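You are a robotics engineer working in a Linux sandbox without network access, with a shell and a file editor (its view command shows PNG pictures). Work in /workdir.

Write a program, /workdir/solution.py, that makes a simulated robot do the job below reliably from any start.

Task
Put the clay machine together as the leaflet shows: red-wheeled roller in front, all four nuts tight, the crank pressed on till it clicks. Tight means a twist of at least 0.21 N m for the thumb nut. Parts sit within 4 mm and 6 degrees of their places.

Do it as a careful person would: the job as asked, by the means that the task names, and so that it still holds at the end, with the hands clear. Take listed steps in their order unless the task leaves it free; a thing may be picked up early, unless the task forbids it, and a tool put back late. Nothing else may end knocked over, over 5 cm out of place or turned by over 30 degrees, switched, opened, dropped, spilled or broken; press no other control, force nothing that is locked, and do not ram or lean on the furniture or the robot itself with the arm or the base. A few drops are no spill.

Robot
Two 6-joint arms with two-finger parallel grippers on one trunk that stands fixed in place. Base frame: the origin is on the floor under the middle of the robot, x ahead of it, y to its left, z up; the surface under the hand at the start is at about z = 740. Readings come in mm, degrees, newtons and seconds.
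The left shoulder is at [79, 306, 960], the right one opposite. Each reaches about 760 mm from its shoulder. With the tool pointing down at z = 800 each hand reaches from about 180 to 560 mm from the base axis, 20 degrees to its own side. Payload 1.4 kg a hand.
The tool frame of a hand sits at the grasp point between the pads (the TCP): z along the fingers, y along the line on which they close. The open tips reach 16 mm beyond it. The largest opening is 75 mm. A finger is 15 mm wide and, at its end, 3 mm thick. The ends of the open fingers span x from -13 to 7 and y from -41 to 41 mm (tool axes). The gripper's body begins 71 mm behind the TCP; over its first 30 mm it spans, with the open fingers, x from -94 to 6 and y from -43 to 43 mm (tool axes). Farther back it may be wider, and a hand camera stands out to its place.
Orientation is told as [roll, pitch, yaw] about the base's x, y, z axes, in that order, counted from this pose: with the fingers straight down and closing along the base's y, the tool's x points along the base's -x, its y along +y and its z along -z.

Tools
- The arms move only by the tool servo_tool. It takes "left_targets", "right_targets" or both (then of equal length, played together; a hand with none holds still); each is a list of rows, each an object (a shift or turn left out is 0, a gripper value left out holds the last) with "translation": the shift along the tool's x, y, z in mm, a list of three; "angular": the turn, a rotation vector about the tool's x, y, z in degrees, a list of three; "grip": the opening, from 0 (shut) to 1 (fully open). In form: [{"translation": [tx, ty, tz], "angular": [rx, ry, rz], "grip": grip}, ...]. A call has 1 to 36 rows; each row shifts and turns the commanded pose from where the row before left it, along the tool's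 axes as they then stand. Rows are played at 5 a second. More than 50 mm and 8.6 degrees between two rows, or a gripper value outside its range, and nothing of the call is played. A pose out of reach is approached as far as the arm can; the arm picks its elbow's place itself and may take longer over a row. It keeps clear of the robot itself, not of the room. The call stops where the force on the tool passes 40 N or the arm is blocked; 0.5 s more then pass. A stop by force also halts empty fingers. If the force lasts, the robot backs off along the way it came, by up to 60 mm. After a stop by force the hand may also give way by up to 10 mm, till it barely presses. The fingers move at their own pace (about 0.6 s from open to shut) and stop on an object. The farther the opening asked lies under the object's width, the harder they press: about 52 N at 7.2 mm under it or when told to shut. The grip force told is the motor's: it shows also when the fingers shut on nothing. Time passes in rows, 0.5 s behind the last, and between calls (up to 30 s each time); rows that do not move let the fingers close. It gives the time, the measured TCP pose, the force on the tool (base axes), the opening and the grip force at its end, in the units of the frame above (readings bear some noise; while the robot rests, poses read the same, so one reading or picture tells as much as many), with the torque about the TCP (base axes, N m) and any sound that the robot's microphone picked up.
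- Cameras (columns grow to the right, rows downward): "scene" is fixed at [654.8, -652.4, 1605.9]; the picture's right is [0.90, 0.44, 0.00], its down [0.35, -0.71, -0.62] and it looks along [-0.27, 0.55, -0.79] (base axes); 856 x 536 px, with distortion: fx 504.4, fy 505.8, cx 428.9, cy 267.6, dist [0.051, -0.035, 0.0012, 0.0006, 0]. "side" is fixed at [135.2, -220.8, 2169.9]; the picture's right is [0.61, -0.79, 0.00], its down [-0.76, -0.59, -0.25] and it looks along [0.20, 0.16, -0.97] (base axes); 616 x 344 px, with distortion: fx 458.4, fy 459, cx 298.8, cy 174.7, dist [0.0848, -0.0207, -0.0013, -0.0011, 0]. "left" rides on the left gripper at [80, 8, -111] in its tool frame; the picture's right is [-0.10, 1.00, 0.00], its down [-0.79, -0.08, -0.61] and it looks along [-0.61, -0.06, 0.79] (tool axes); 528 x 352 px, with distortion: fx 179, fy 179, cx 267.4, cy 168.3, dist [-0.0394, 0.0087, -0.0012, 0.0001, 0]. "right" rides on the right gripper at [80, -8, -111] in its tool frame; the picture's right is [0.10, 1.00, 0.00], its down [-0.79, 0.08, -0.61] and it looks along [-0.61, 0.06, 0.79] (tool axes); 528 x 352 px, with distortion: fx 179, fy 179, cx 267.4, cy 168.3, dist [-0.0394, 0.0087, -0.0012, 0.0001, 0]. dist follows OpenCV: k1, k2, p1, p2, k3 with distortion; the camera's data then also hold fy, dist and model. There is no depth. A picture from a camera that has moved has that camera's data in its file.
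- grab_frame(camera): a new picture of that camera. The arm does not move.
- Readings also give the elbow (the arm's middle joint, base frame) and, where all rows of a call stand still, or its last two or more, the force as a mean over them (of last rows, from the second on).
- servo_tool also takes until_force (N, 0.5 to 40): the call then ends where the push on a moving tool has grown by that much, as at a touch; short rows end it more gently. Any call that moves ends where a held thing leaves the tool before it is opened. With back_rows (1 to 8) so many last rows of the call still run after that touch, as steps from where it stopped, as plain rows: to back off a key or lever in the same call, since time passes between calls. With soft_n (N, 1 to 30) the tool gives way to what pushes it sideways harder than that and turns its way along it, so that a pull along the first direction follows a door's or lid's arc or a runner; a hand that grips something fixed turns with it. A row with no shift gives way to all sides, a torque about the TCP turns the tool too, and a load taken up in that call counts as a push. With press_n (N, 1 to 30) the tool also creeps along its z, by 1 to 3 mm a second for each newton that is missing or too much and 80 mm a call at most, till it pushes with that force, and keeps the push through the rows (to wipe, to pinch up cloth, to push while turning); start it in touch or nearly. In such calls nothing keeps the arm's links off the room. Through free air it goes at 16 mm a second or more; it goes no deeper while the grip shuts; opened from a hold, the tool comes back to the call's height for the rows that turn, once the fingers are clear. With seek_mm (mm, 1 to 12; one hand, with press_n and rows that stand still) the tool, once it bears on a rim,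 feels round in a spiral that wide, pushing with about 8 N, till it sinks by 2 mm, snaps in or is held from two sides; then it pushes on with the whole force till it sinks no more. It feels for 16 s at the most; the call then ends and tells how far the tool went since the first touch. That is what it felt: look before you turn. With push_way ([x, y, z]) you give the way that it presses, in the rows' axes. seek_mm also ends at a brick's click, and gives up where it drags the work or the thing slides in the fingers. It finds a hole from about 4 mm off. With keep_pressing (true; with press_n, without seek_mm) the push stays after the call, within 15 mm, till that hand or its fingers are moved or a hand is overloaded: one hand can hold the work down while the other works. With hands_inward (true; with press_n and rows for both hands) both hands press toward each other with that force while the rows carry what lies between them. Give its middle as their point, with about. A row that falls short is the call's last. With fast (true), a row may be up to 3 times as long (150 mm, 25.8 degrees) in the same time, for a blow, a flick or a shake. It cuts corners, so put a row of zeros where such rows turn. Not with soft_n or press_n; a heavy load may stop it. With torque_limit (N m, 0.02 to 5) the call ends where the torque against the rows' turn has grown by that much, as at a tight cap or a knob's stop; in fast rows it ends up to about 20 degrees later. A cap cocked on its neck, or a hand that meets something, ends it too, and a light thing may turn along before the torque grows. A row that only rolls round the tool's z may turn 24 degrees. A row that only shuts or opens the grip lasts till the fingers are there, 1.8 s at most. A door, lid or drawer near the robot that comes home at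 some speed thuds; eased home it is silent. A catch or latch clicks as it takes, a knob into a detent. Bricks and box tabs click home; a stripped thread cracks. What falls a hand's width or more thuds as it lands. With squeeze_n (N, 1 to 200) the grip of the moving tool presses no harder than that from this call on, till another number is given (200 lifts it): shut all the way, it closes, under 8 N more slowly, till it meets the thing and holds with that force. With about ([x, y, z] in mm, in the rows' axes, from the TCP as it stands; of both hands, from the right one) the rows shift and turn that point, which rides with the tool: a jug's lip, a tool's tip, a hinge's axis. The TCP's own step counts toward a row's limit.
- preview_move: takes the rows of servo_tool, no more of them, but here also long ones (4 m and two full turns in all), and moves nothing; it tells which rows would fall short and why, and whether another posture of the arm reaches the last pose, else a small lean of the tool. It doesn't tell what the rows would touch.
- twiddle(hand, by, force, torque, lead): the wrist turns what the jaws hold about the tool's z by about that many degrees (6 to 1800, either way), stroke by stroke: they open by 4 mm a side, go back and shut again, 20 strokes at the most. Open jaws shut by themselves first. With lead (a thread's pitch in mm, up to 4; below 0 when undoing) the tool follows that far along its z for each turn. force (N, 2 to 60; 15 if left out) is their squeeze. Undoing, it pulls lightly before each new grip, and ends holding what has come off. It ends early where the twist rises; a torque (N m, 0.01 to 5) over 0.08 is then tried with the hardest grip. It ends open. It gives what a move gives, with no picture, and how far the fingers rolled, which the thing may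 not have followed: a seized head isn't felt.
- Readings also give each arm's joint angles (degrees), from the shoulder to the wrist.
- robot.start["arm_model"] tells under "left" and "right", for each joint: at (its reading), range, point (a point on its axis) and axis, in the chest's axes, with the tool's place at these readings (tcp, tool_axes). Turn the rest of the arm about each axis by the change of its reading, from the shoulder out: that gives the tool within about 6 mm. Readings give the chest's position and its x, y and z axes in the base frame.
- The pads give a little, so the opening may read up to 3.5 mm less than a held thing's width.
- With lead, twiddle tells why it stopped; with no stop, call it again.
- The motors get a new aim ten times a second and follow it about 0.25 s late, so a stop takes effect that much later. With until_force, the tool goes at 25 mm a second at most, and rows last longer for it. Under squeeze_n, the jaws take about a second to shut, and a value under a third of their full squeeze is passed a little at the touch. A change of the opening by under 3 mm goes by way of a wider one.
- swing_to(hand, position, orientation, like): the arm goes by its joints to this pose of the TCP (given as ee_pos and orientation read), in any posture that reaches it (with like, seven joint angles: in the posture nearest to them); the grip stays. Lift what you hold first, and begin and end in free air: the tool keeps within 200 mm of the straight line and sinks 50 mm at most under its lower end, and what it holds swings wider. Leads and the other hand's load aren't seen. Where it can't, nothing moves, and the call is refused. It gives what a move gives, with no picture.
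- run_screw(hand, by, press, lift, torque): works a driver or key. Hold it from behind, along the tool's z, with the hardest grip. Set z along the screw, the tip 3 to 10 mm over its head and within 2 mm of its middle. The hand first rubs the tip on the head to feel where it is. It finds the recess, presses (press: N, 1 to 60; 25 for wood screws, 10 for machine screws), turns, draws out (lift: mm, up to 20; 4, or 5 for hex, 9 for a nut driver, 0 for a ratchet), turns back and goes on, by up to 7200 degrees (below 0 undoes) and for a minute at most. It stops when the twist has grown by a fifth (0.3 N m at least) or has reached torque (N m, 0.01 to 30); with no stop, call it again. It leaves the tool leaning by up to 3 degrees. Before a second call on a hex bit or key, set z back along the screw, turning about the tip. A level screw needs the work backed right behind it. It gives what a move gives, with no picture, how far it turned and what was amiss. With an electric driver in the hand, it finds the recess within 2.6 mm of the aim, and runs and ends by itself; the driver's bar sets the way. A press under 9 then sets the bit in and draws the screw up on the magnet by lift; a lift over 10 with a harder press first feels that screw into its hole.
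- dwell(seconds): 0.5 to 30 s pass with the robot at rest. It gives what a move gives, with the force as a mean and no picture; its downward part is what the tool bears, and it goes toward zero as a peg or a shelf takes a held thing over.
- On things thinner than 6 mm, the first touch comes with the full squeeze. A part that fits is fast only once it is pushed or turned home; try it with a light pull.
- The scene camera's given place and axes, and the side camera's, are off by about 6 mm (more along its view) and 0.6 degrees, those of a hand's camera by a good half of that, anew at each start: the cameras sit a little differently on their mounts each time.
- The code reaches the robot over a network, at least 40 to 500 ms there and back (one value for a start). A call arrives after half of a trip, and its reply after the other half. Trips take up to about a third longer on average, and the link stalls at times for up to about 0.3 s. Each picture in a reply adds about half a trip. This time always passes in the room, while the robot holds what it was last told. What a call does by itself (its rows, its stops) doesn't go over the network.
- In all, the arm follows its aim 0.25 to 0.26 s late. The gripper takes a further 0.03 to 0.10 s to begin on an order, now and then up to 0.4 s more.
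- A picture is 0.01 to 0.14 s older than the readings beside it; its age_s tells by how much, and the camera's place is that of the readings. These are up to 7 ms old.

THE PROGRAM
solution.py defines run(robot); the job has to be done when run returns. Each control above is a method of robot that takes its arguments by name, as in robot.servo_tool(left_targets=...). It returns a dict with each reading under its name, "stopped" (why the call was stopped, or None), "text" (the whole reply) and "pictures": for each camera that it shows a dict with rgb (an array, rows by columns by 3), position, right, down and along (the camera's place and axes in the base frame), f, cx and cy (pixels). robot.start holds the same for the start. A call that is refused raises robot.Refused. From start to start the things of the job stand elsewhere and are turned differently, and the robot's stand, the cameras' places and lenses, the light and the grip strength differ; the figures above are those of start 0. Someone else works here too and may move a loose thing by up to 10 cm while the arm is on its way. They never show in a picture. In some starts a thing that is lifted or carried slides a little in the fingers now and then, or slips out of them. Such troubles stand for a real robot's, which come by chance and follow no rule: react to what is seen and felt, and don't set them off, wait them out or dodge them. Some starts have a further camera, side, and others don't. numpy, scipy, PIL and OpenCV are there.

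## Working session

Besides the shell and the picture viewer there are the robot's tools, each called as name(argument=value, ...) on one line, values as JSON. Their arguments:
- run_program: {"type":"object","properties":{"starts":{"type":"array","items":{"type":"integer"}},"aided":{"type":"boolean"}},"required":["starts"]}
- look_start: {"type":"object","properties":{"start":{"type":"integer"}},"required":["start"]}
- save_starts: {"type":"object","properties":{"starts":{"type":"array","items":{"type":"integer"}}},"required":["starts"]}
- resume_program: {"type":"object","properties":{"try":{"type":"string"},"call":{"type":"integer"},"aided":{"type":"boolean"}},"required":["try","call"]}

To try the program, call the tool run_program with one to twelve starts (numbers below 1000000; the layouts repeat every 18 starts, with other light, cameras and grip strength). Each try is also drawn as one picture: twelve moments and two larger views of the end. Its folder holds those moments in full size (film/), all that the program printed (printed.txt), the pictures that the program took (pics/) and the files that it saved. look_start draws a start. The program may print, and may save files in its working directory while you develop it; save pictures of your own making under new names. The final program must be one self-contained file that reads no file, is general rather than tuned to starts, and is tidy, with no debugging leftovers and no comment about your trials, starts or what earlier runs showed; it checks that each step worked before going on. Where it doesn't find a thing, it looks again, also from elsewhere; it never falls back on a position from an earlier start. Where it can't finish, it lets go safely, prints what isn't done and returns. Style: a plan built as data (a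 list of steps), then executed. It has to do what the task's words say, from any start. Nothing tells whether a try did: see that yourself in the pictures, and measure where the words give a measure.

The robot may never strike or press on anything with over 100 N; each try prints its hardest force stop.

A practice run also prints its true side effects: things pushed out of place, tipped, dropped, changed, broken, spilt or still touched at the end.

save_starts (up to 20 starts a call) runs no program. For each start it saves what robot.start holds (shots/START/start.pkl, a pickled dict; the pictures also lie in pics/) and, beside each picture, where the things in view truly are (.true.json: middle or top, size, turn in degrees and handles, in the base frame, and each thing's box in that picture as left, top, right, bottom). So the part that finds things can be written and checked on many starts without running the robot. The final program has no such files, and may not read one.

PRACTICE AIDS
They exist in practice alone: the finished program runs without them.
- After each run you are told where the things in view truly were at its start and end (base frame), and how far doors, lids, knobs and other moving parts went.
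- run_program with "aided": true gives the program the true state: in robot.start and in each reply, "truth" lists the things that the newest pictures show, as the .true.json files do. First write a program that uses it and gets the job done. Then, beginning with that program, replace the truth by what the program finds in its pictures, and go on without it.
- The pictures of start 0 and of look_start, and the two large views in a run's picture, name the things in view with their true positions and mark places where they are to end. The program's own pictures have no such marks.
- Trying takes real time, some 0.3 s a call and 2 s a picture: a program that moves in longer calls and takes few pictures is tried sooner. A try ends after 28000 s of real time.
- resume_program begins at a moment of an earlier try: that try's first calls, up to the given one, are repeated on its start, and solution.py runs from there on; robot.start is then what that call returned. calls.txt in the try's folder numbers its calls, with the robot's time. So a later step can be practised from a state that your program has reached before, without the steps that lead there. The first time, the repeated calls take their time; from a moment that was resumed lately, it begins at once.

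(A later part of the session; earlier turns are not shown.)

```bash
cd /workdir; cat src/32_calibration.py src/35_finding.py src/50_bench.py
```

```text
# ---------------------------------------------------------------- where the hand truly is

class Calibration:
    """Learns, from sightings of the machine's frame, how one arm differs from its readings.

    The unknowns are the place of the arm's base, each joint's offset, scale and play, and the tool's seat.
    """

    BASE, OFFSET, SCALE, PLAY, SEAT = (slice(6 * i, 6 * i + 6) for i in range(5))
    USUAL = np.r_[np.zeros(12), [0.008, 0.01, 0.005, 0, 0, 0], [-0.18, -0.08, 0, 0, -0.08, -0.12], np.zeros(6)]
    SPREAD = np.r_[spread([11, 11, 7], [0.3, 0.3, 0.8]), [1.2, 1.2, 1.2, 4, 4, 4], [0.008] * 6,
                   [0.1, 0.06, 0.03, 0.05, 0.1, 0.1], spread(0.8, 0.3)]

    def __init__(self, linkage, pivot):
        self.linkage, self.pivot = linkage, pivot
        self.levers = np.radians(linkage.jacobian(linkage.zero)[:3])
        self.values = self.USUAL.copy()
        self.covariance = np.diag(self.SPREAD ** 2)
        self.sightings = []

    def stand(self, values=None):
        """Where the robot's own base frame lies."""
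        return self.pivot @ nudge((self.values if values is None else values)[self.BASE]) @ inverse(self.pivot)

    def ends(self, values):
        """The base's and the seat's corrections; the base takes back most of what the offsets shift the tool by."""
        return pose(-self.levers @ values[self.OFFSET]) @ self.stand(values), nudge(values[self.SEAT])

    def true_angles(self, angles, slack, values):
        return (angles + values[self.OFFSET] + values[self.SCALE] * (angles - self.linkage.zero)
                + values[self.PLAY] * slack)

    def tool(self, angles, slack=0, values=None):
        """The tool's true pose for read joint angles; slack tells on which side each joint's play lies."""
        values = self.values if values is None else values
        base, seat = self.ends(values)
        return base @ self.linkage.forward(self.true_angles(angles, slack, values)) @ seat

    def angles(self, tool, slack=0):
        """The joint readings at which the tool truly has the given pose."""
        values, zero = self.values, self.linkage.zero
        base, seat = self.ends(values)
        true = self.linkage.solve(inverse(base) @ tool @ inverse(seat))
        return zero + (true - zero - values[self.OFFSET] - values[self.PLAY] * slack) / (1 + values[self.SCALE])

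    def slopes(self, angles, slack, held):
        """Where things at the poses held (tool axes) lie, and how that changes with each unknown."""
        places = self.tool(angles, slack) @ held
        backs = np.linalg.inv(places)
        changes = [as_six(backs @ self.tool(angles, slack, self.values + step) @ held) / step.sum()
                   for step in np.diag(self.SPREAD * 1e-3)]
        return places, np.stack(changes, -1)

    def doubt(self, angles, slack, held):
        """The covariance, in its own axes, of the place of a thing that is seen from the tool."""
        slope = self.slopes(angles, slack, held)[1]
        return slope @ self.covariance @ slope.T + self.jitter(slope)

    def jitter(self, slopes):
        loose = 0.07 * slopes[..., self.OFFSET]
        return loose @ np.swapaxes(loose, -1, -2) + np.diag(spread(0.3, 0.06) ** 2)

    def learn(self, angles, slack, held, covariance, place):
        """Takes in that a thing at a known place was seen at the pose held, in the tool's axes."""
        self.sightings.append((angles, slack, held, 3 * covariance, inverse(place)))
        angles, slack, held, covariances, backs = map(np.array, zip(*self.sightings))
        trust = np.ones(len(angles))
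        for round_ in range(5):
            places, slopes = self.slopes(angles, slack, held)
            misses = as_six(backs @ places)
            weights = np.linalg.inv(covariances + self.jitter(slopes))
            if round_ > 1:
                trust = 1 / (1 + np.einsum("ni,nij,nj->n", misses, weights, misses) / 15)
            weighted = trust[:, None, None] * np.swapaxes(slopes, 1, 2) @ weights
            self.covariance = np.linalg.inv((weighted @ slopes).sum(0) + np.diag(self.SPREAD ** -2))
            pull = np.einsum("nij,nj->i", weighted, misses) + (self.values - self.USUAL) / self.SPREAD ** 2
            self.values = self.values - self.covariance @ pull
# ---------------------------------------------------------------- finding things on the table

def table_search(view, shape, centre, reach, yaws, keep=2):
    """The most promising level places of a shape near a point."""
    back = inverse(view.camera)
    step = 2.2 * carry(back, centre)[2] / view.focal[0]
    grid = lattice(span(reach, step), span(reach, step), [0])
    found = []
    for yaw in yaws:
        place = back @ flat_pose(*centre, yaw)
        points, tangents = view.visible_edges(shape, place)
        if len(points) >= 12:
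            some = thin_out(len(points), 120)
            seen = carry(place, points[some])
            pixels = view.project(seen + (grid @ back[:3, :3].T)[:, None])
            scores = view.edge_score(pixels, view.normals(seen, tangents[some] @ place[:3, :3].T), 2.0)
            found.append((scores.max(), flat_pose(*(centre + grid[scores.argmax()]), yaw)))
    return [place for _, place in sorted(found, key=lambda pair: -pair[0])[:keep]]


def frames_in(view):
    """Places at which the frame fits the teal patches of a picture, each with its score."""
    red, green, blue = np.moveaxis(view.rgb.astype(float), -1, 0)
    teal = (green - red > 0.22 * green + 3) & (blue > 0.7 * green) & (blue < 1.25 * green)
    teal = cv2.morphologyEx(teal.astype(np.uint8) * view.free, cv2.MORPH_CLOSE, np.ones((3, 3)))
    _, _, sizes, middles = cv2.connectedComponentsWithStats(teal)
    for patch in 1 + np.argsort(-sizes[1:, cv2.CC_STAT_AREA])[:3]:
        ray, eye = view.camera[:3, :3] @ view.rays(middles[patch])[0], view.camera[:3, 3]
        centre = eye + ray * (TABLE + 25 - eye[2]) / ray[2] - 25 * EZ
        if ray[2] < 0 and np.hypot(*centre[:2]) < 850:
            for guess in table_search(view, FRAME.shape, centre, 45, np.arange(-70, 71, 5)):
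                for shift in (0, -18, 18):
                    fit = fit_shape(view, FRAME.shape, inverse(view.camera) @ guess @ pose((0, shift, 0)),
                                    spread([20, 20, 1], [0.3, 0.3, 10]))
                    if fit.score > 0.45:
                        yield fit.score, levelled(view.camera @ fit.place, TABLE)


def leaflet_in(views, frame):
    """The place, behind the frame, at which the leaflet's outline fits the pictures best."""
    centre, yaws = carry(frame, (270, 0, 0)), yaw_of(frame) + span(12, 3)
    places = [place for view in views for place in table_search(view, LEAFLET.shape, centre, 170, yaws, 1)]

    def fits(place):
        return [fit_shape(view, LEAFLET.shape, inverse(view.camera) @ place, spread([6, 6, 2], [0.3, 0.3, 2]))
                for view in views]

    best = max(map(fits, places), key=lambda found: sum(max(fit.support, 0) for fit in found))
    fit, view = max(zip(best, views), key=lambda pair: pair[0].support)
    return levelled(view.camera @ fit.place, TABLE)


def ramp(values, low, high):
    return np.clip((values - low) / (high - low), 0, 1)


def tints_of(view, frame):
    """How clearly each pixel has each of the parts' colours, judged against the table's."""
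    logs = np.log(cv2.GaussianBlur(view.rgb.astype(np.float32), (0, 0), 0.6) + 8)
    ground = carry(inverse(view.camera) @ frame, lattice(np.arange(-220, 170, 8), span(450, 8), [0]))
    ground = ground[view.shows(ground)]
    table = view.sample(logs, view.project(ground)) if len(ground) > 30 else logs[view.free > 0]
    red, green, blue = np.moveaxis(logs - np.median(table, axis=0), -1, 0)
    light, warm, yellow = (red + green + blue) / 3, red - green, green - blue
    plain = ramp(abs(warm), 0.25, 0.12) * ramp(abs(yellow + 0.04), 0.3, 0.16)
    return {"red": ramp(warm, 0.35, 0.6), "blue": ramp(yellow, -0.22, -0.42), "brass": ramp(yellow, 0.32, 0.48),
            "teal": ramp(warm, -0.15, -0.32) * ramp(yellow, -0.35, -0.2), "dark": plain * ramp(light, -0.35, -0.6),
            "pale": plain * ramp(light, -0.1, 0.15), "grey": plain * ramp(light, -1.0, -0.6),
            "table": plain * ramp(abs(light), 0.6, 0.35)}


def paint_share(view, place, colour, spots):
    """How well the picture has a colour at the spots of a part that lies at a place (camera axes)."""
    spots = carry(place, spots)
    spots = spots[view.shows(spots)]
    return view.sample(view.tints[colour], view.project(spots)).mean() if len(spots) else 0.5


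def surround(kind):
    """Spots on the table all around a part."""
    angles, low, high = np.arange(24) * np.pi / 12, kind.shape.low, kind.shape.high
    ring = (low + high)[:2] / 2 + np.c_[np.cos(angles), np.sin(angles)] * ((high - low)[:2] / 2 + 22)
    return np.c_[ring, np.full(len(ring), -kind.rest)]


@cache
def outline_of(kind):
    """Points and directions of a part's outline as it is seen from above."""
    eye = np.array([0, 0, 5000.0])
    points, tangents = kind.shape.contours(eye)
    keep = (abs(points[:, 2] - kind.top) < 1) & (abs(tangents[:, 2]) < 0.5) & ~kind.shape.hides(eye, points)
    some = np.flatnonzero(keep)[thin_out(keep.sum(), 48)]
    return points[some], tangents[some]


def likely_places(view, kind, area, reach):
    """Slides a part's outline and colour over the table as the picture shows it; gives level places, best first.

    The search covers reach (x, y) millimetres to either side of the pose area.
    """
    cell, pad = 3, 38
    rows, columns = (2 * (np.array(reach) // cell + pad) + 1).astype(int)
    grid = lattice((np.arange(rows) - rows // 2) * cell, (np.arange(columns) - columns // 2) * cell, [kind.rest + kind.top])
    plane = inverse(view.camera) @ area
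    seen = carry(plane, grid)
    shown = np.flatnonzero(view.shows(seen) & (np.linalg.norm(seen, axis=1) < 4.5 * view.focal[0]))
    if len(shown) < 100:
        return
    pixels = view.project(seen[shown])
    slopes = [view.project(seen[shown] + plane[:3, axis]) - pixels for axis in (0, 1)]
    layers = np.zeros((9, rows * columns), np.float32)
    for way, angle in enumerate(np.arange(8) * np.pi / 8):
        along = np.cos(angle) * slopes[0] + np.sin(angle) * slopes[1]
        layers[way, shown] = view.edge_score(pixels[:, None], along[:, None, ::-1] * [-1, 1], 1.6)
    layers[8, shown] = view.tints[kind.paint[0]][tuple(np.rint(pixels[:, ::-1]).astype(int).T)]
    layers = layers.reshape(9, rows, columns)

    def gather(ways, points):
        total = np.zeros((rows - 2 * pad, columns - 2 * pad), np.float32)
        for way, (i, j) in zip(ways, np.rint(points[:, :2] / cell).astype(int)):
            total += layers[way, pad + i:rows - pad + i, pad + j:columns - pad + j]
        return total / len(points)

    points, tangents = outline_of(kind)
    step = np.degrees(6 / np.linalg.norm(points[:, :2], axis=1).max())
    yaws, scores = np.arange(0, 360 / len(kind.turns), step), []
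    for yaw in yaws:
        rotation = turn(EZ, yaw).T
        ways = np.rint(np.arctan2(*(tangents @ rotation)[:, 1::-1].T) * 8 / np.pi).astype(int) % 8
        scores.append((gather(ways, points @ rotation) + 0.05) * gather([8] * len(points), kind.paint[1] @ rotation))
    best, turned = np.max(scores, axis=0), np.argmax(scores, axis=0)
    while best.max() > 0.11:
        i, j = np.unravel_index(best.argmax(), best.shape)
        yield area @ flat_pose(*grid[(i + pad) * columns + j + pad, :2], kind.rest, yaws[turned[i, j]])
        best[max(i - 6, 0):i + 7, max(j - 6, 0):j + 7] = 0


def parts_in(view, kinds, area, reach, standing):
    """Loose parts that a picture seems to show, each with how convincing it is; standing things may hide them."""
    back = inverse(view.camera)
    screens = [(thing.kind.shape, back @ thing.place) for thing in standing]
    margins = [{LEAFLET: 4, SHOULDERS: -25}.get(thing.kind, -3) for thing in standing]
    for kind in kinds:
        vacant = (place for place in islice(likely_places(view, kind, area, reach), 30)
                  if not any(map(Thing(kind, place).overlaps, standing, margins)))
        for place in islice(vacant, kind.count + 2):
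            fit = max((fit_shape(view, kind.shape, back @ place @ flat_pose(0, 0, 0, flip),
                                 spread([6, 6, 1.5], [0.7, 0.7, 5]), screens)
                       for flip in ((0, 180) if kind is COVER else (0,))), key=lambda fit: fit.support)
            whole = len(view.visible_edges(kind.shape, fit.place, whole=True)[0])
            merit = (fit.score - 0.3) * min(fit.count / (0.8 * whole + 4), 1) ** 2
            merit *= paint_share(view, fit.place, *kind.paint)
            if kind.paint[0] not in ("red", "blue", "teal"):
                merit *= ramp(paint_share(view, fit.place, "table", surround(kind)), 0.3, 0.55)
            if merit > 0.04:
                yield merit, Thing(kind, levelled(view.camera @ fit.place, TABLE + kind.rest))


def alike(a, b):
    """Whether two sightings may be of one and the same part."""
    period = 360 / len(a.kind.turns)
    twist = abs(wrap((yaw_of(a.place) - yaw_of(b.place)) * 360 / period)) * period / 360
    return a.kind is b.kind and a.distance(b.place) < 18 and twist < 12


def agree_on(sightings, wanted):
    """The most convincing parts that do not overlap; wanted gives the number of each kind."""
    groups = []
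    for merit, thing in sorted(sightings, key=lambda sighting: -sighting[0]):
        group = next((group for group in groups if alike(group[0][1], thing)), None)
        if group is None:
            groups.append(group := [])
        group.append((merit, thing))
    chosen = []
    for merit, thing in sorted(((sum(merit * 0.6 ** rank for rank, (merit, _) in enumerate(group)), group[0][1])
                                for group in groups), key=lambda pair: -pair[0]):
        thing.merit = merit  # dev
        room = sum(other.kind is thing.kind for other in chosen) < wanted[thing.kind]
        if merit > 0.13 and room and not any(thing.overlaps(other) for other in chosen):
            chosen.append(thing)
    return chosen
# ---------------------------------------------------------------- keeping track of the table

# Where a hand looks: a point in the machine's axes, then the hand's swing, pitch and distance.
BEARINGS = [((0, 10, 50), 0, 20, 205), ((0, 10, 50), 65, 15, 170), ((0, 10, 50), -60, 20, 170)]
LOOKOUTS = [((x, side * y, 0), 0, pitch, 215) for side in (1, -1) for x, y, pitch in ((0, 260, 0), (-160, 200, -5))]


class Bench:
    """The two hands, and what they know about the things on the table."""

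    def __init__(self, robot):
        self.robot = robot
        self.hands = [Hand(robot, side) for side in ("left", "right")]
        self.fixed, self.things, self.phantoms, self.failed_trips = {}, [], [], []
        self.frame = self.ground = self.trip = None

    def survey(self):
        """Finds the frame, shows it to the hands from several sides, and finds the loose parts."""
        views = self.find_frame()
        self.things = [self.frame, Thing(LEAFLET, leaflet_in(views, self.frame.place), True)]
        self.hands = [hand for hand in self.hands if hand.distance(self.frame.place[:3, 3]) < 760]
        for hand in self.hands:
            for spot in BEARINGS:
                self.look_at(hand, *spot)
            views += [self.look_at(hand, *spot) for spot in LOOKOUTS if self.nearest_hand(spot[0]) is hand]
        shift = sum(hand.calibration.stand()[:3, 3] for hand in self.hands) / (len(self.hands) + 1)
        self.things.append(Thing(SHOULDERS, shifted(self.hands[0].linkage.chest, shift), True))
        self.take_stock(views)
        self.ground = ConvexHull(np.vstack([thing.points()[:, :2] for thing in self.things if thing.kind in (FRAME, *PARTS)]))
        rollers = [thing.place for thing in self.things if thing.kind in ROLLERS]
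        if rollers:
            self.things.append(Thing(ROLLER_REST, flat_pose(*np.mean(rollers, 0)[:2, 3], TABLE, yaw_of(rollers[0])), True))

    def overview(self):
        """New pictures from the cameras that are fixed in the room."""
        views = {name: View(self.robot.grab_frame(camera=name)["pictures"][name]) for name in self.fixed}
        for name, view in views.items():
            view.camera = self.fixed[name]
        return views

    def find_frame(self):
        """Places the frame, and lines the fixed cameras up with it; gives their pictures."""
        views = [(name, View(picture)) for name, picture in self.robot.start["pictures"].items() if name not in ("left", "right")]
        self.fixed = {name: view.camera for name, view in views}
        for hand in self.hands:
            hand.park()
        views += self.overview().items()
        found = [(score, name, place) for name, view in views for score, place in frames_in(view)]
        for hand, heading in product(self.hands, (-30, 0, 35)):
            if not found:
                self.make_way(hand)
                hand.travel(hand.calibration.tool(np.r_[-heading * np.sign(hand.linkage.points[0, 1]), hand.parked[1:]]))
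                found = [(score, hand.side, place) for score, place in frames_in(hand.look())]
        if not found:
            raise Setback("the machine's frame is nowhere to be seen")
        found.sort(key=lambda sighting: -sighting[0])
        self.robot.note(frames=found)  # dev
        self.frame = Thing(FRAME, found[0][2], True)
        for name in self.fixed:
            agreeing = [place for _, camera, place in found if camera == name and self.frame.distance(place) < 60]
            if agreeing:
                self.fixed[name] = self.frame.place @ inverse(agreeing[0]) @ self.fixed[name]
        for name, view in views:
            view.camera = self.fixed[name]
        return [view for _, view in views]

    def others(self, *things):
        """All that stands or lies, but for the given things."""
        return [other for other in self.things if other not in things and all(other is not hand.load for hand in self.hands)]

    def nearest_hand(self, point):
        return min(self.hands, key=lambda hand: hand.distance(carry(self.frame.place, point)))

    def make_way(self, hand=None):
        """Takes the other hand out of the way of this one."""
        for other in self.hands:
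            if other is not hand and abs(other.drive.angles - other.parked)[0] > 3:
                other.park()

    def screens(self, hand, view, *things):
        """What may hide things from a camera, as shapes with their places in the camera's axes."""
        back = inverse(view.camera)
        near = [(other.kind.shape, back @ other.place) for other in self.others(*things)
                if other.kind in (FRAME, *PARTS) and other.distance(things[0].place) < 200]
        return near + ([] if hand.load in (None, *things) else [(hand.load.kind.shape, hand.mount @ hand.held)])

    def refit(self, hand, view, shape, place, screens, sigma):
        """Fits a shape near the place where it is believed to be; sigma is how far it may have moved."""
        guess = inverse(view.camera) @ place
        doubt = hand.calibration.doubt(hand.drive.angles, hand.drive.slack, inverse(hand.mount) @ guess)
        doubt = 4 * doubt + np.diag(sigma ** 2)
        reach = 1.5 * np.degrees(np.sqrt(np.diag(doubt)[:3].max()) / np.linalg.norm(guess[:3, 3]))
        roll = 1.5 * np.degrees(np.sqrt(doubt[5, 5]))
        starts = [guess, *(sweep(view, shape, guess, min(reach, 12), min(roll, 9), screens) if reach > 1.2 else [])]
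        return max((fit_shape(view, shape, guess, doubt, screens, start) for start in starts), key=lambda fit: fit.support)

    def learn(self, hand, view, fit, place, loose=0):
        hand.calibration.learn(hand.drive.angles, hand.drive.slack, inverse(hand.mount) @ fit.place,
                               fit.covariance + loose, place)
        view.camera = hand.tool() @ inverse(hand.mount)

    def observe(self, hand):
        """Takes a picture; where it shows the machine well, that tells where the hand truly is."""
        view = hand.look()
        snug = [thing for thing in self.others() if thing.fitted and thing.kind in (FRAME, BLOCK, KEEPER, BAR)]
        machine = Assembly((thing.kind.shape, inverse(self.frame.place) @ thing.place) for thing in snug)
        fit = self.refit(hand, view, machine, self.frame.place, self.screens(hand, view, *snug), spread(1, 0.3))
        before = hand.tool()  # dev
        if fit.score > 0.42 and fit.count > 80:
            self.learn(hand, view, fit, self.frame.place)
        view.tints = tints_of(view, self.frame.place)
        self.robot.note(frame=(fit.score, fit.count), camera=view.camera, mount=hand.mount, moved=as_six(inverse(before) @ hand.tool()))  # dev
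        return view

    def look_at(self, hand, point, swing, pitch, distance):
        """Takes a picture of a point (machine axes), with the hand swung sideways and pitched forward."""
        point = carry(self.frame.place, point)
        toward = point - hand.linkage.points[0]
        heading = np.degrees(np.arctan2(toward[1], toward[0]))
        self.make_way(hand)
        hand.travel(hand.within_reach(tool_pose(point, heading + swing, pitch) @ pose((-15, 0, -distance))))
        return self.observe(hand)

    def missing(self):
        """How many parts of each kind are not accounted for."""
        counts = {kind: kind.count - sum(thing.kind is kind for thing in self.things) for kind in PARTS}
        return {kind: count for kind, count in counts.items() if count > 0}

    def lying(self, kind, place):
        """The place at which a part lies level there; a roller lies lower when it is off its rest."""
        off_rest = kind in ROLLERS and any(thing.kind is ROLLER_REST and thing.distance(levelled(place, TABLE)) > 40
                                           for thing in self.things)
        return levelled(place, TABLE + (WHEEL_RADIUS if off_rest else kind.rest))

    def take_stock(self, views, near=None):
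        """Looks through pictures for the parts that are not accounted for, all over the table or near a place."""
        area, reach = (self.frame.place @ pose((-20, 0, 0)), (290, 540)) if near is None else (levelled(near, TABLE), (130, 130))
        wanted, sightings = self.missing(), []
        for view in views:
            view.tints = tints_of(view, self.frame.place)
            sightings += parts_in(view, wanted, area, reach, self.others())
        fresh = [(merit, thing) for merit, thing in sightings if sum(alike(thing, phantom) for phantom in self.phantoms) < 2]
        for thing in agree_on(fresh, wanted):
            thing.place = self.lying(thing.kind, thing.place)
            self.things.append(thing)
        self.robot.note(stock=[(t.kind.name, t.place, t.merit) for t in self.things if t.kind in wanted and not t.fitted])  # dev

    def lose(self, thing, view):
        """Gives up the belief in a thing's place, and looks in a picture whether it lies nearby."""
        self.things.remove(thing)
        self.phantoms.append(thing)
        self.take_stock([view], thing.place)

    def search(self, kind):
        """Looks from one place after another until all parts of a kind are accounted for."""
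        if kind not in self.missing():
            return
        self.make_way()
        views = list(self.overview().values())
        for lost in [phantom for phantom in self.phantoms if phantom.kind is kind][-1:]:
            self.take_stock(views, lost.place)
        for swing, (point, _, pitch, distance) in product((0, 40), LOOKOUTS):
            if kind in self.missing():
                views.append(self.look_at(self.nearest_hand(point), point, swing, pitch, distance))
                if point is LOOKOUTS[-1][0]:
                    self.take_stock(views)
        if kind in self.missing():
            self.phantoms.clear()

    def locate(self, hand, view, thing, sigma):
        """Finds a lying part again in a picture; tells whether it is there, or None where its place is hidden."""
        kind, screens = thing.kind, self.screens(hand, view, thing)
        fit = self.refit(hand, view, kind.shape, thing.place, screens, sigma)
        if kind is COVER:
            reverse = self.refit(hand, view, kind.shape, thing.place @ flat_pose(0, 0, 0, 180), screens, sigma)
            self.robot.note(reverse=(fit.support, reverse.support))  # dev
            fit = reverse if reverse.support > 1.1 * fit.support else fit
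        self.robot.note(part=(kind.name, fit.score, fit.count, view.camera @ fit.place), paint=paint_share(view, fit.place, *kind.paint))  # dev
        hidden = hidden_share(view.camera[:3, 3], thing, self.others(thing))
        self.robot.note(hidden=hidden)  # dev
        if fit.score + 0.15 * paint_share(view, fit.place, *kind.paint) < 0.47 + 0.2 * hidden or fit.count < 25:
            return None if hidden > 0.4 else False
        if kind.gauge is not kind.shape:
            fit = fit_shape(view, kind.gauge, fit.place, spread([3, 3, 3], [2, 2, 2]), screens)
        level = np.diag(spread([99, 99, 0.4], [0.3, 0.3, 60]) ** 2)
        self.learn(hand, view, fit, self.lying(kind, view.camera @ fit.place), level)
        lying = inverse(view.camera) @ self.lying(kind, view.camera @ fit.place)
        fit = fit_shape(view, kind.gauge, lying, spread([4, 4, 0.5], [0.3, 0.3, 2]), screens, fit.place, (1.2, 0.7))
        thing.place = self.lying(kind, view.camera @ fit.place)
        return True

    def check_load(self, hand, view):
        """Sees how the part sits between the pads, where it may have slid or swung."""
        shape, expected = hand.load.kind.gauge, hand.mount @ hand.grasped
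        down = unit(-hand.tool()[2, :3] * (1, 0, 1))
        pads = pose(rotation=np.c_[np.cross(EY, down), EY, down])
        within = inverse(hand.grasped) @ pads
        turned = np.kron(np.eye(2), within[:3, :3])
        turned[:3, 3:] = np.cross(np.eye(3), within[:3, 3]) @ within[:3, :3]
        rock = 2.5 if hand.grip.width > WIDE else 0.6
        firm, loose = (turned @ np.diag(sigma ** 2) @ turned.T
                       for sigma in (spread([0.6, 0.3, 0.6], [rock, 0.5, rock]), spread([3, 0.4, 4], [rock, 7, 2.5])))

        def slide(x, z, swing=0, skew=0):
            return hand.mount @ pads @ pose((x, 0, z), turn(EY, swing) @ turn(EZ, skew)) @ inverse(within)

        def merit(fit):
            drift = as_six(inverse(slide(0, 2)) @ fit.place)
            return fit.support - drift @ np.linalg.solve(loose, drift)

        fit = fit_shape(view, shape, expected, firm, widths=(2, 1.2, 0.7))
        starts = [*lattice([0], (0, 5, 10), (0, -8, 8)), *lattice((-4, 4), (-3, 4)), *lattice([0], (0, 5), [0], (-3, 3))]
        slid = max((fit_shape(view, shape, slide(0, 2), loose, start=slide(*start)) for start in starts), key=merit)
        before = fit  # dev
        if slid.score > 0.35 and merit(slid) > 1.2 * fit.support + 3:
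            fit, hand.grasped = slid, inverse(hand.mount) @ slid.place
        hand.held = inverse(hand.mount) @ fit.place
        self.robot.note(load=(hand.load.kind.name, fit.score, fit.count, hand.held, as_six(inverse(expected) @ fit.place), fit is slid, (before.support, slid.support), as_six(inverse(expected) @ slid.place)))  # dev
        return fit.score > 0.25

    def measure(self, hand, view, thing, perches=()):
        """Fits a part at its seat in the machine, and at the perches (part's axes) where it may have got stuck."""
        guess, screens = inverse(view.camera) @ thing.place, self.screens(hand, view, thing)
        fits = [fit_shape(view, thing.kind.gauge, guess @ perch, spread([1.5, 1.5, 5], [2, 2, 1.5]), screens)
                for perch in (np.eye(4), *perches)]
        return max(fits, key=lambda fit: fit.support * (1.15 if fit is fits[0] else 1))

    def inspect(self, hand, thing, perches):
        """How a part that was let go lies against its seat; looks from other sides if it is not seen at once."""
        point = carry(inverse(self.frame.place), thing.place[:3, 3])
        for swing in (None, 40, -40):
            view = self.observe(hand) if swing is None else self.look_at(hand, point, swing, 15, 130)
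            fit = self.measure(hand, view, thing, perches)
            offset = inverse(thing.place) @ view.camera @ fit.place
            self.robot.note(part=(thing.kind.name, fit.score, fit.count, view.camera @ fit.place), seen=as_six(offset))  # dev
            if fit.score > 0.42:
                return offset
        self.lose(thing, view)
        raise Setback(f"the {thing.kind.name} is not in the machine")
```

```bash
cd /workdir; cat src/60_handling.py src/65_nuts.py
```

```text
# ---------------------------------------------------------------- taking and setting down

def close_on(hand, thing, grip, way):
    """Comes down around a part and shuts the fingers on it."""
    aim = way.tool
    hand.glide(aim, pace=6, opening=way.opening)
    for _ in range(3):
        miss = hand.tool()[:3, 3] - way.tool[:3, 3]
        hand.robot.note(miss=miss)  # dev
        if np.hypot(*miss[:2]) < 3 and -3 < miss[2] < 1.5:
            break
        aim = shifted(aim, -0.6 * np.clip(miss, -4, 4))
        hand.move(lifted(aim, 12), aim, pace=5, free=False)
    width = hand.jaws(0)
    if not grip.width - 4 < width < grip.width + 3:
        hand.jaws(way.opening)
        raise Setback(f"the fingers closed to {width:.0f} mm on the {thing.kind.name}")
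    tool, hold = hand.tool(), pose(grip.spot + 5 * EZ, turn(EZ, grip.azimuth))
    lying, across = way.place @ hold, tool[:3, 1]
    along = unit(np.cross(across, EZ))
    squared = np.c_[along, across, np.cross(along, across)] if grip.width < WIDE else lying[:3, :3]
    centred = lying[:3, 3] - across * ((lying[:3, 3] - tool[:3, 3]) @ across)
    thing.place = pose(centred, squared) @ inverse(hold)
    hand.grasped = hand.held = inverse(tool) @ thing.place
    hand.load, hand.grip, hand.drive.weight = thing, grip, thing.kind.weight


def approach(bench, hand, thing, grip):
    """Comes over a lying part and looks at it twice on the way down; gives the way to take it."""
    way, looks, seen = Way(), 0, False
    for _ in range(6):
        before, way = way, way_to_take(hand, thing, grip, bench.others(thing), way.tool)
        if way.tool is None:
            break
        if looks and angle_between(before.tool, way.tool) > 25:
            looks = 0
        if looks == 2:
            return way
        move, height = (hand.glide, 28) if looks else (hand.travel, 75)
        move(hand.within_reach(lifted(way.tool, height)), opening=way.opening)
        view = bench.observe(hand)
        seen = bench.locate(hand, view, thing, spread([2, 2, 0.5], [0.5, 0.5, 1]) if seen else spread([9, 9, 1], [0.5, 0.5, 4]))
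        if seen is False:
            bench.lose(thing, view)
            raise Setback(f"the {thing.kind.name} is not where it was")
        looks += 1
    raise Setback(f"the {thing.kind.name} cannot be taken as planned")


def take(bench, trip):
    """Picks a part up from where it lies."""
    hand, thing = trip.hand, trip.thing
    bench.robot.tag = "take " + thing.kind.name  # dev
    bench.make_way(hand)
    way = approach(bench, hand, thing, trip.grip)
    try:
        close_on(hand, thing, trip.grip, way)
    except Setback:
        hand.rise(60)
        bench.lose(thing, bench.observe(hand))
        raise
    hand.rise(45)
    if hand.drive.width < trip.grip.width - 4:
        raise Setback(f"the {thing.kind.name} has slipped out of the fingers")


def let_go(hand, place, wider=7.0):
    """Opens the fingers a little and draws them up clear of the part."""
    thing, hand.load, hand.drive.weight = hand.load, None, 0.0
    thing.place = place
    hand.drive.relax()
    hand.jaws(hand.drive.width + wider)
    hand.rise(70)


def hover(bench, hand, place):
    """Brings the held part to a place in the air, and makes sure how it is held."""
    hand.travel(hand.within_reach(place @ inverse(hand.held)))
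    if not bench.check_load(hand, bench.observe(hand)):
        raise Setback(f"the {hand.load.kind.name} does not sit in the fingers as it should")


def lay_down(bench, hand, spot):
    bench.robot.tag = "lay"  # dev
    hand.travel(hand.within_reach(lifted(spot, 40) @ inverse(hand.held)))
    bench.check_load(hand, bench.observe(hand))
    hand.move(hand.within_reach(lifted(spot, -3) @ inverse(hand.held), shift=False), pace=5, free=False)
    let_go(hand, bench.lying(hand.load.kind, hand.load_place()), 16)


def free_hands(bench):
    """Lays back what a hand still holds, and looks for what it has lost."""
    for hand in bench.hands:
        thing = hand.load
        if thing is not None and hand.jaws(0) > hand.grip.width - 4:
            lay_down(bench, hand, thing.place)
        elif thing is not None:
            let_go(hand, hand.load_place(), 40)
            bench.lose(thing, bench.observe(hand))


def choose_trip(bench, step):
    """The best first trip among all loose parts of the step's kind."""
    kind, seat = step.kind, step.place(bench)
    loose = [thing for thing in bench.things if thing.kind is kind and not thing.fitted]
    if not loose:
        raise Setback(f"no {kind.name} is to be seen")
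    setting = cache(lambda hand, grip: step.way(bench, hand, grip).cost)
    for holds in (kind.holds, kind.holds + kind.makeshifts):
        trip = min((plan_trip(bench, thing, holds, setting) for thing in loose),
                   key=lambda trip: trip.cost + trip.thing.distance(seat) / 1000)
        if trip.cost < 7 or not kind.makeshifts:
            break
    if trip.cost > IMPOSSIBLE:
        raise Setback(f"no hand can bring the {kind.name} to its place")
    return trip


def fetch(bench, step):
    """Gets a part into a hand that can fit it, if need be by way of the table; gives the hand and how it goes on."""
    for _ in range(4):
        bench.search(step.kind)
        trip = bench.trip = choose_trip(bench, step)
        bench.robot.say(step.name, trip.hand.side, "cost %.1f" % trip.cost, "az", trip.grip.azimuth, "pitch", trip.grip.pitch, trip.grip.spot, None if trip.spot is None else six(trip.spot))  # dev
        take(bench, trip)
        if trip.spot is None:
            trip.hand.grip = replace(trip.grip, tool=inverse(trip.hand.held))
            way = step.way(bench, trip.hand, trip.hand.grip)
            if way.tool is None:
                break
            bench.robot.tag = "set " + step.kind.name  # dev
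            return trip.hand, way
        lay_down(bench, trip.hand, trip.spot)
    raise Setback(f"the {step.kind.name} cannot be brought to its place as planned")


# ---------------------------------------------------------------- fitting parts into the machine

def find_way_in(bench, hand, mouth, axes=np.eye(3), catch=1.4):
    """Brings the held part against the mouth of a close fit, touch by touch, until it sinks in.

    The part goes in against the third of the axes (machine axes); along the first two it must come within catch
    millimetres of the mouth. Each touch on the rim makes the spots around it less likely.
    """
    axes = bench.frame.place[:3, :3] @ axes
    out, shape = axes[:, 2], hand.load.kind.shape
    lever = np.radians(shape.high.max() - 10) if hand.load.kind in (BLOCK, KEEPER, BAR) else 0.0
    spots = lattice(span(6, 0.4), span(6, 0.4))
    sight = axes[:, :2].T @ (mouth @ inverse(hand.held) @ inverse(hand.mount))[:3, 2]
    doubt = np.linalg.inv(0.8 ** 2 * np.eye(2) + 1.3 ** 2 * np.outer(sight, sight))
    chances = (1 + np.einsum("ni,ij,nj->n", spots, doubt, spots) / 4) ** -3
    caught = np.exp(-0.5 * ((spots[:, None] - spots) ** 2).sum(2) / np.hypot(0.6 * catch, 0.5) ** 2)
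    drift, twist = np.zeros(2), 0.0

    def landing():
        return axes.T @ (hand.load_place() - mouth)[:3, 3]

    for touch in range(24):
        wanted = spots[(caught @ chances).argmax()]
        swivel = (0, 0.6, -0.6)[touch % 3] * (touch >= 12)
        aim = pose(mouth[:3, 3] + axes[:, :2] @ (wanted - drift), turn(out, swivel - twist) @ mouth[:3, :3]) @ inverse(hand.held)
        hand.glide(shifted(aim, 9 * out), shifted(aim, -10 * out), pace=4, free=False)
        landed = landing()
        askew = np.degrees(rotvec(hand.load_place()[:3, :3] @ mouth[:3, :3].T) @ out) - swivel
        bench.robot.note(touch=(wanted, landed, askew))  # dev
        if -6 < landed[2] < -1.6:
            hand.glide(shifted(aim, -19 * out), pace=4, free=False)
            bench.robot.note(touch=(wanted, landing(), askew))  # dev
        sunk = landing()[2] < -6
        if sunk and np.hypot(*landing()[:2]) < 5:
            return shifted(mouth, axes[:, :2] @ landing()[:2])
        fair = 0.85 * np.exp(-(lever * askew / catch) ** 2)
        chances = chances * (1 - fair * np.exp(-(((spots - landed[:2]) ** 2).sum(1) / catch ** 2) ** 2))
        drift += 0.5 * np.clip(landed[:2] - wanted, -3, 3)
        twist += 0.4 * np.clip(askew, -1, 1)
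        if sunk or touch % 4 == 3:
            hand.glide(shifted(hand.tool(), (14 - landing()[2]) * out), free=False)
            bench.check_load(hand, bench.observe(hand))
    raise Setback(f"the {hand.load.kind.name} does not go in")


def onto_studs(bench, hand, step, goal):
    """Starts a part on its studs; gives its goal as it was felt."""
    return lifted(find_way_in(bench, hand, lifted(goal, step.entry)), -step.entry)


def into_slots(bench, hand, step, goal):
    """Starts a roller between the blocks: one end first and against its block, then the other."""
    mouth, along, back = lifted(goal, step.entry), bench.frame.place[:3, 1], inverse(hand.held)
    tilts = {end: pose(mouth[:3, 3], turn(bench.frame.place[:3, 0], -5 * end) @ mouth[:3, :3]) @ back for end in (1, -1)}
    end = min(tilts, key=lambda end: hand.strain(lifted(tilts[end], 10)))
    clear = shifted(tilts[end], -2.5 * end * along)
    hand.glide(lifted(clear, 16), clear, pace=4, free=False)
    bench.robot.note(touch=(np.zeros(2), as_six(inverse(mouth) @ hand.load_place())[:3], end))  # dev
    level = shifted(mouth, 3 * end * along)
    hand.glide(shifted(tilts[end], 4 * end * along), lifted(level, -9) @ back, pace=3, free=False)
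    bench.robot.note(touch=(np.zeros(2), as_six(inverse(mouth) @ hand.load_place())[:3], end))  # dev
    return goal


def into_bay(bench, hand, step, goal):
    """Starts a part that has room around it; gives the goal to aim at so that it arrives in the middle."""
    mouth = lifted(goal, step.entry - 10)
    hand.glide(mouth @ inverse(hand.held), pace=8)
    return shifted(goal, -0.6 * np.clip((hand.load_place() - mouth)[:3, 3], -2, 2) * (1, 1, 0))


def between_rails(bench, hand, step, goal):
    """Sets the tilted pan down on its low edge and slides that against its rail; let go, it drops between both."""
    low = unit(goal[:3, 2] * (1, 1, 0))
    edge = goal[:3, 3] + 27.5 * goal[:3, 0] * np.sign(goal[:3, 0] @ low)
    snug = shifted(goal, step.place(bench)[:3, 3] + 27.5 * low - edge)
    clear = lifted(into_bay(bench, hand, step, shifted(snug, -3.5 * low)), -2.5)
    for place in (clear, shifted(clear, 7 * low)):
        hand.glide(place @ inverse(hand.held), pace=3, free=False)
        bench.robot.note(touch=(low[:2], (hand.load_place() - snug)[:3, 3], tilt_of(hand.load_place())))  # dev
    return hand.load_place()


def release_height(bench, hand, goal):
    """How high above its goal the part must be for the fingers to open without touching anything, the cover least."""
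    points = carry(goal @ inverse(hand.held), gripper_points(round(hand.grip.width + 5)))
    return next((height for height in range(22) if all(
        other.gap(points + height * EZ) > (3.5 if other.kind is COVER else 0.3) for other in bench.others())), 22)


def lower(hand, goal, press):
    """Slides the held part down to its goal in stages, easing off where it binds; aims press mm below it."""
    stalls = 0
    while stalls < 3 and (left := (hand.load_place() - goal)[2, 3]) > 1.5:
        heights = [left + 5] * bool(stalls) + [max(left - 18, -press)]
        hand.glide(*(lifted(goal, height) @ inverse(hand.held) for height in heights), pace=5, free=False)
        stalls = stalls + 1 if left - (hand.load_place() - goal)[2, 3] < min(5, left / 2) else 0
        hand.robot.note(seat=(goal[2, 3] - TABLE, as_six(inverse(goal) @ hand.load_place())))  # dev


def press_down(hand, kind, way, height):
    """Pushes a part that sticks at a height on its studs down with the shut fingertips."""
    tool = lifted(way.tool, kind.top - hand.grip.spot[2])
    hand.travel(hand.within_reach(lifted(tool, height + 15)), opening=4)
    hand.move(lifted(tool, -3), pace=3, free=False)
    hand.rise(70)


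def sits(offset, most):
    return abs(offset[:3, 3]).max() < most and tilt_of(offset) < 1.4 * most


def set_in(bench, step):
    """Brings a part down to its seat, lets go of it and sees that it lies right; if not, it lifts it out and starts over."""
    hand, way = fetch(bench, step)
    thing, grip = hand.load, hand.grip
    above = lifted(way.tool, step.entry + 12)
    for tolerance in (3.2, 4, 4, 4):
        if hand.load is None:
            again = Way(0, shifted(way.tool, way.place[:3, :3] @ offset[:3, 3]), way.place @ offset, grip.width + 10)
            hand.travel(hand.within_reach(lifted(again.tool, 30)), opening=again.opening)
            close_on(hand, thing, grip, again)
            hand.move(above, free=False)
        goal = way.tool @ inverse(grip.tool)
        hover(bench, hand, lifted(goal, step.entry + 20))
        with hand.way_out(above):
            goal = step.start(bench, hand, step, goal)
            height = release_height(bench, hand, goal)
            lower(hand, lifted(goal, height), 1 if height else 4)
        heights = np.arange(8, (hand.load_place() - way.place)[2, 3] + 8, 8)
        perches = [*step.perches, *(pose((0, 0, height)) for height in heights)]
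        let_go(hand, way.place)
        offset = bench.inspect(hand, thing, perches)
        if step.start is onto_studs and not sits(offset, tolerance) and offset[2, 3] < step.entry - 6:
            press_down(hand, thing.kind, way, offset[2, 3])
            offset, tolerance = bench.inspect(hand, thing, perches), 4
        if sits(offset, tolerance):
            thing.fitted = True
            return
    raise Failure(f"the {thing.kind.name} does not settle in its place")
# ---------------------------------------------------------------- the nuts

THREAD_PITCH, THREAD_LENGTH = 1.25, 7.5
TIGHT, AIMED_TWIST = 0.21, 0.33


def start_nut(bench, step):
    """Sets a nut on its stud, where the thread begins."""
    hand, way = fetch(bench, step)
    nut = hand.load
    hover(bench, hand, lifted(way.place, step.entry + 20))
    with hand.way_out(lifted(way.tool, step.entry + 12)):
        lower(hand, lifted(onto_studs(bench, hand, step, way.place), THREAD_LENGTH), 4)
    let_go(hand, lifted(step.place(bench), THREAD_LENGTH), 16)
    if not sits(bench.inspect(hand, nut, []), 6):
        bench.lose(nut, bench.observe(hand))
        raise Setback("the nut is not on its stud")
    nut.fitted = True


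def around(seat, azimuths, heights, grip):
    """The poses of a hand that holds a nut at these azimuths and heights over its seat."""
    azimuths, heights = np.broadcast_arrays(azimuths, heights)
    return np.array([seat @ flat_pose(0, 0, height, azimuth) for azimuth, height in zip(azimuths, heights)]) @ grip.tool


def best_stroke(bench, nut, seat):
    """The hand and grip that turn a nut best, and the azimuths at which a stroke begins and ends."""
    azimuths, points, strokes = np.arange(175, -180, -5), gripper_points(46), []
    for hand, grip in product(bench.hands, grips_of(NUT.holds)):
        tools = around(seat, azimuths, 0, grip)
        fine = np.maximum(hand.strain(tools), hand.strain(lifted(tools, 16))) < 1.3
        for index in np.flatnonzero(fine):
            fine[index] = clearance(carry(tools[index], points[points[:, 2] < -10]), bench.others(nut)) > 5
        for first, beyond in np.flatnonzero(np.diff(np.r_[0, fine, 0])).reshape(-1, 2):
            middle, half = azimuths[first:beyond].mean(), min(2.5 * (beyond - first - 1), 85)
            worth = 2 * half - 2 * max(grip.pitch - 22, 0) - max(15 - grip.pitch, 0) - 25 * failures(bench, hand, grip)
            if half >= 10:
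                strokes.append((worth, hand, grip, middle + half, middle - half))
    if not strokes:
        raise Setback("no hand can turn the nut")
    return max(strokes, key=lambda stroke: stroke[0])[1:]


def arc(start, end):
    """Azimuths, row by row, of a turn that begins and ends gently."""
    steps = np.r_[0.4, np.ones(int(abs(end - start) / 7.4)), 0.6, 0.25]
    return start + (end - start) * np.cumsum(steps) / steps.sum()


def tighten(bench, step):
    """Turns a nut down its stud stroke by stroke, until one grip after another meets more twist than is asked for."""
    seat = step.place(bench)
    nut = min((thing for thing in bench.things if thing.kind is NUT), key=lambda thing: thing.distance(seat))
    hand, grip, first, last = best_stroke(bench, nut, seat)
    drive, bench.trip = hand.drive, Trip(0, hand, nut, grip)
    bench.robot.tag = "tighten"  # dev
    bench.make_way(hand)
    hand.travel(hand.within_reach(around(seat, [first], 45, grip)[0]), opening=46)
    bench.observe(hand)
    hand.glide(around(seat, [first], THREAD_LENGTH + 10, grip)[0], pace=6)

    def azimuth():
        return yaw_of(inverse(seat) @ hand.tool() @ inverse(grip.tool))

    drift, free_running, resisted, misses = np.zeros(3), [0.0], 0, 0
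    for _ in range(int(1.6 * 360 * THREAD_LENGTH / THREAD_PITCH / (first - last)) + 8):
        height, back = nut.place[2, 3] - seat[2, 3], arc(azimuth(), first)
        heights = height + 10 * np.r_[np.minimum(np.arange(1, len(back) + 1) / 3, 1), 1 - eased(4)]
        drive.follow(hand.curve(shifted(around(seat, np.r_[back, [first] * 4], heights, grip), -drift)), free=False)
        miss = (hand.tool() - around(seat, [first], height, grip)[0])[:3, 3]
        drift += 0.6 * np.clip(miss, -5, 5)
        bench.robot.note(miss=miss)  # dev
        misses = misses + 1 if np.linalg.norm(miss) > 5 else 0
        if 0 < misses < 4:
            continue
        if misses or not grip.width - 4 < hand.jaws(0) < grip.width + 3:
            break
        aims, _ = drive.leading(hand.curve(around(seat, arc(first, last), height - 3, grip)), drive.angles)
        stopped = not drive.send([*aims, aims[-1]], torque_limit=AIMED_TWIST)
        stroke, reading = first - azimuth(), drive.torque[2]
        twist = np.median(free_running) - reading
        nut.place = lifted(seat, max(height - THREAD_PITCH * stroke / 360, 0))
        bench.robot.note(stroke=(stroke, height, twist, drive.reply["stopped"]))  # dev
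        drive.relax({1: 46})
        if not stopped and twist < TIGHT:
            free_running.append(reading)
        resisted = resisted + 1 if twist > 1.25 * TIGHT else 0
        if resisted >= (2 if stopped and stroke < 30 and height < 0.8 else 4):
            hand.rise(70)
            nut.place = seat
            bench.robot.say("   tight", height, twist)  # dev
            return
    hand.jaws(46)
    hand.rise(70)
    raise Setback("the nut does not come tight")
```

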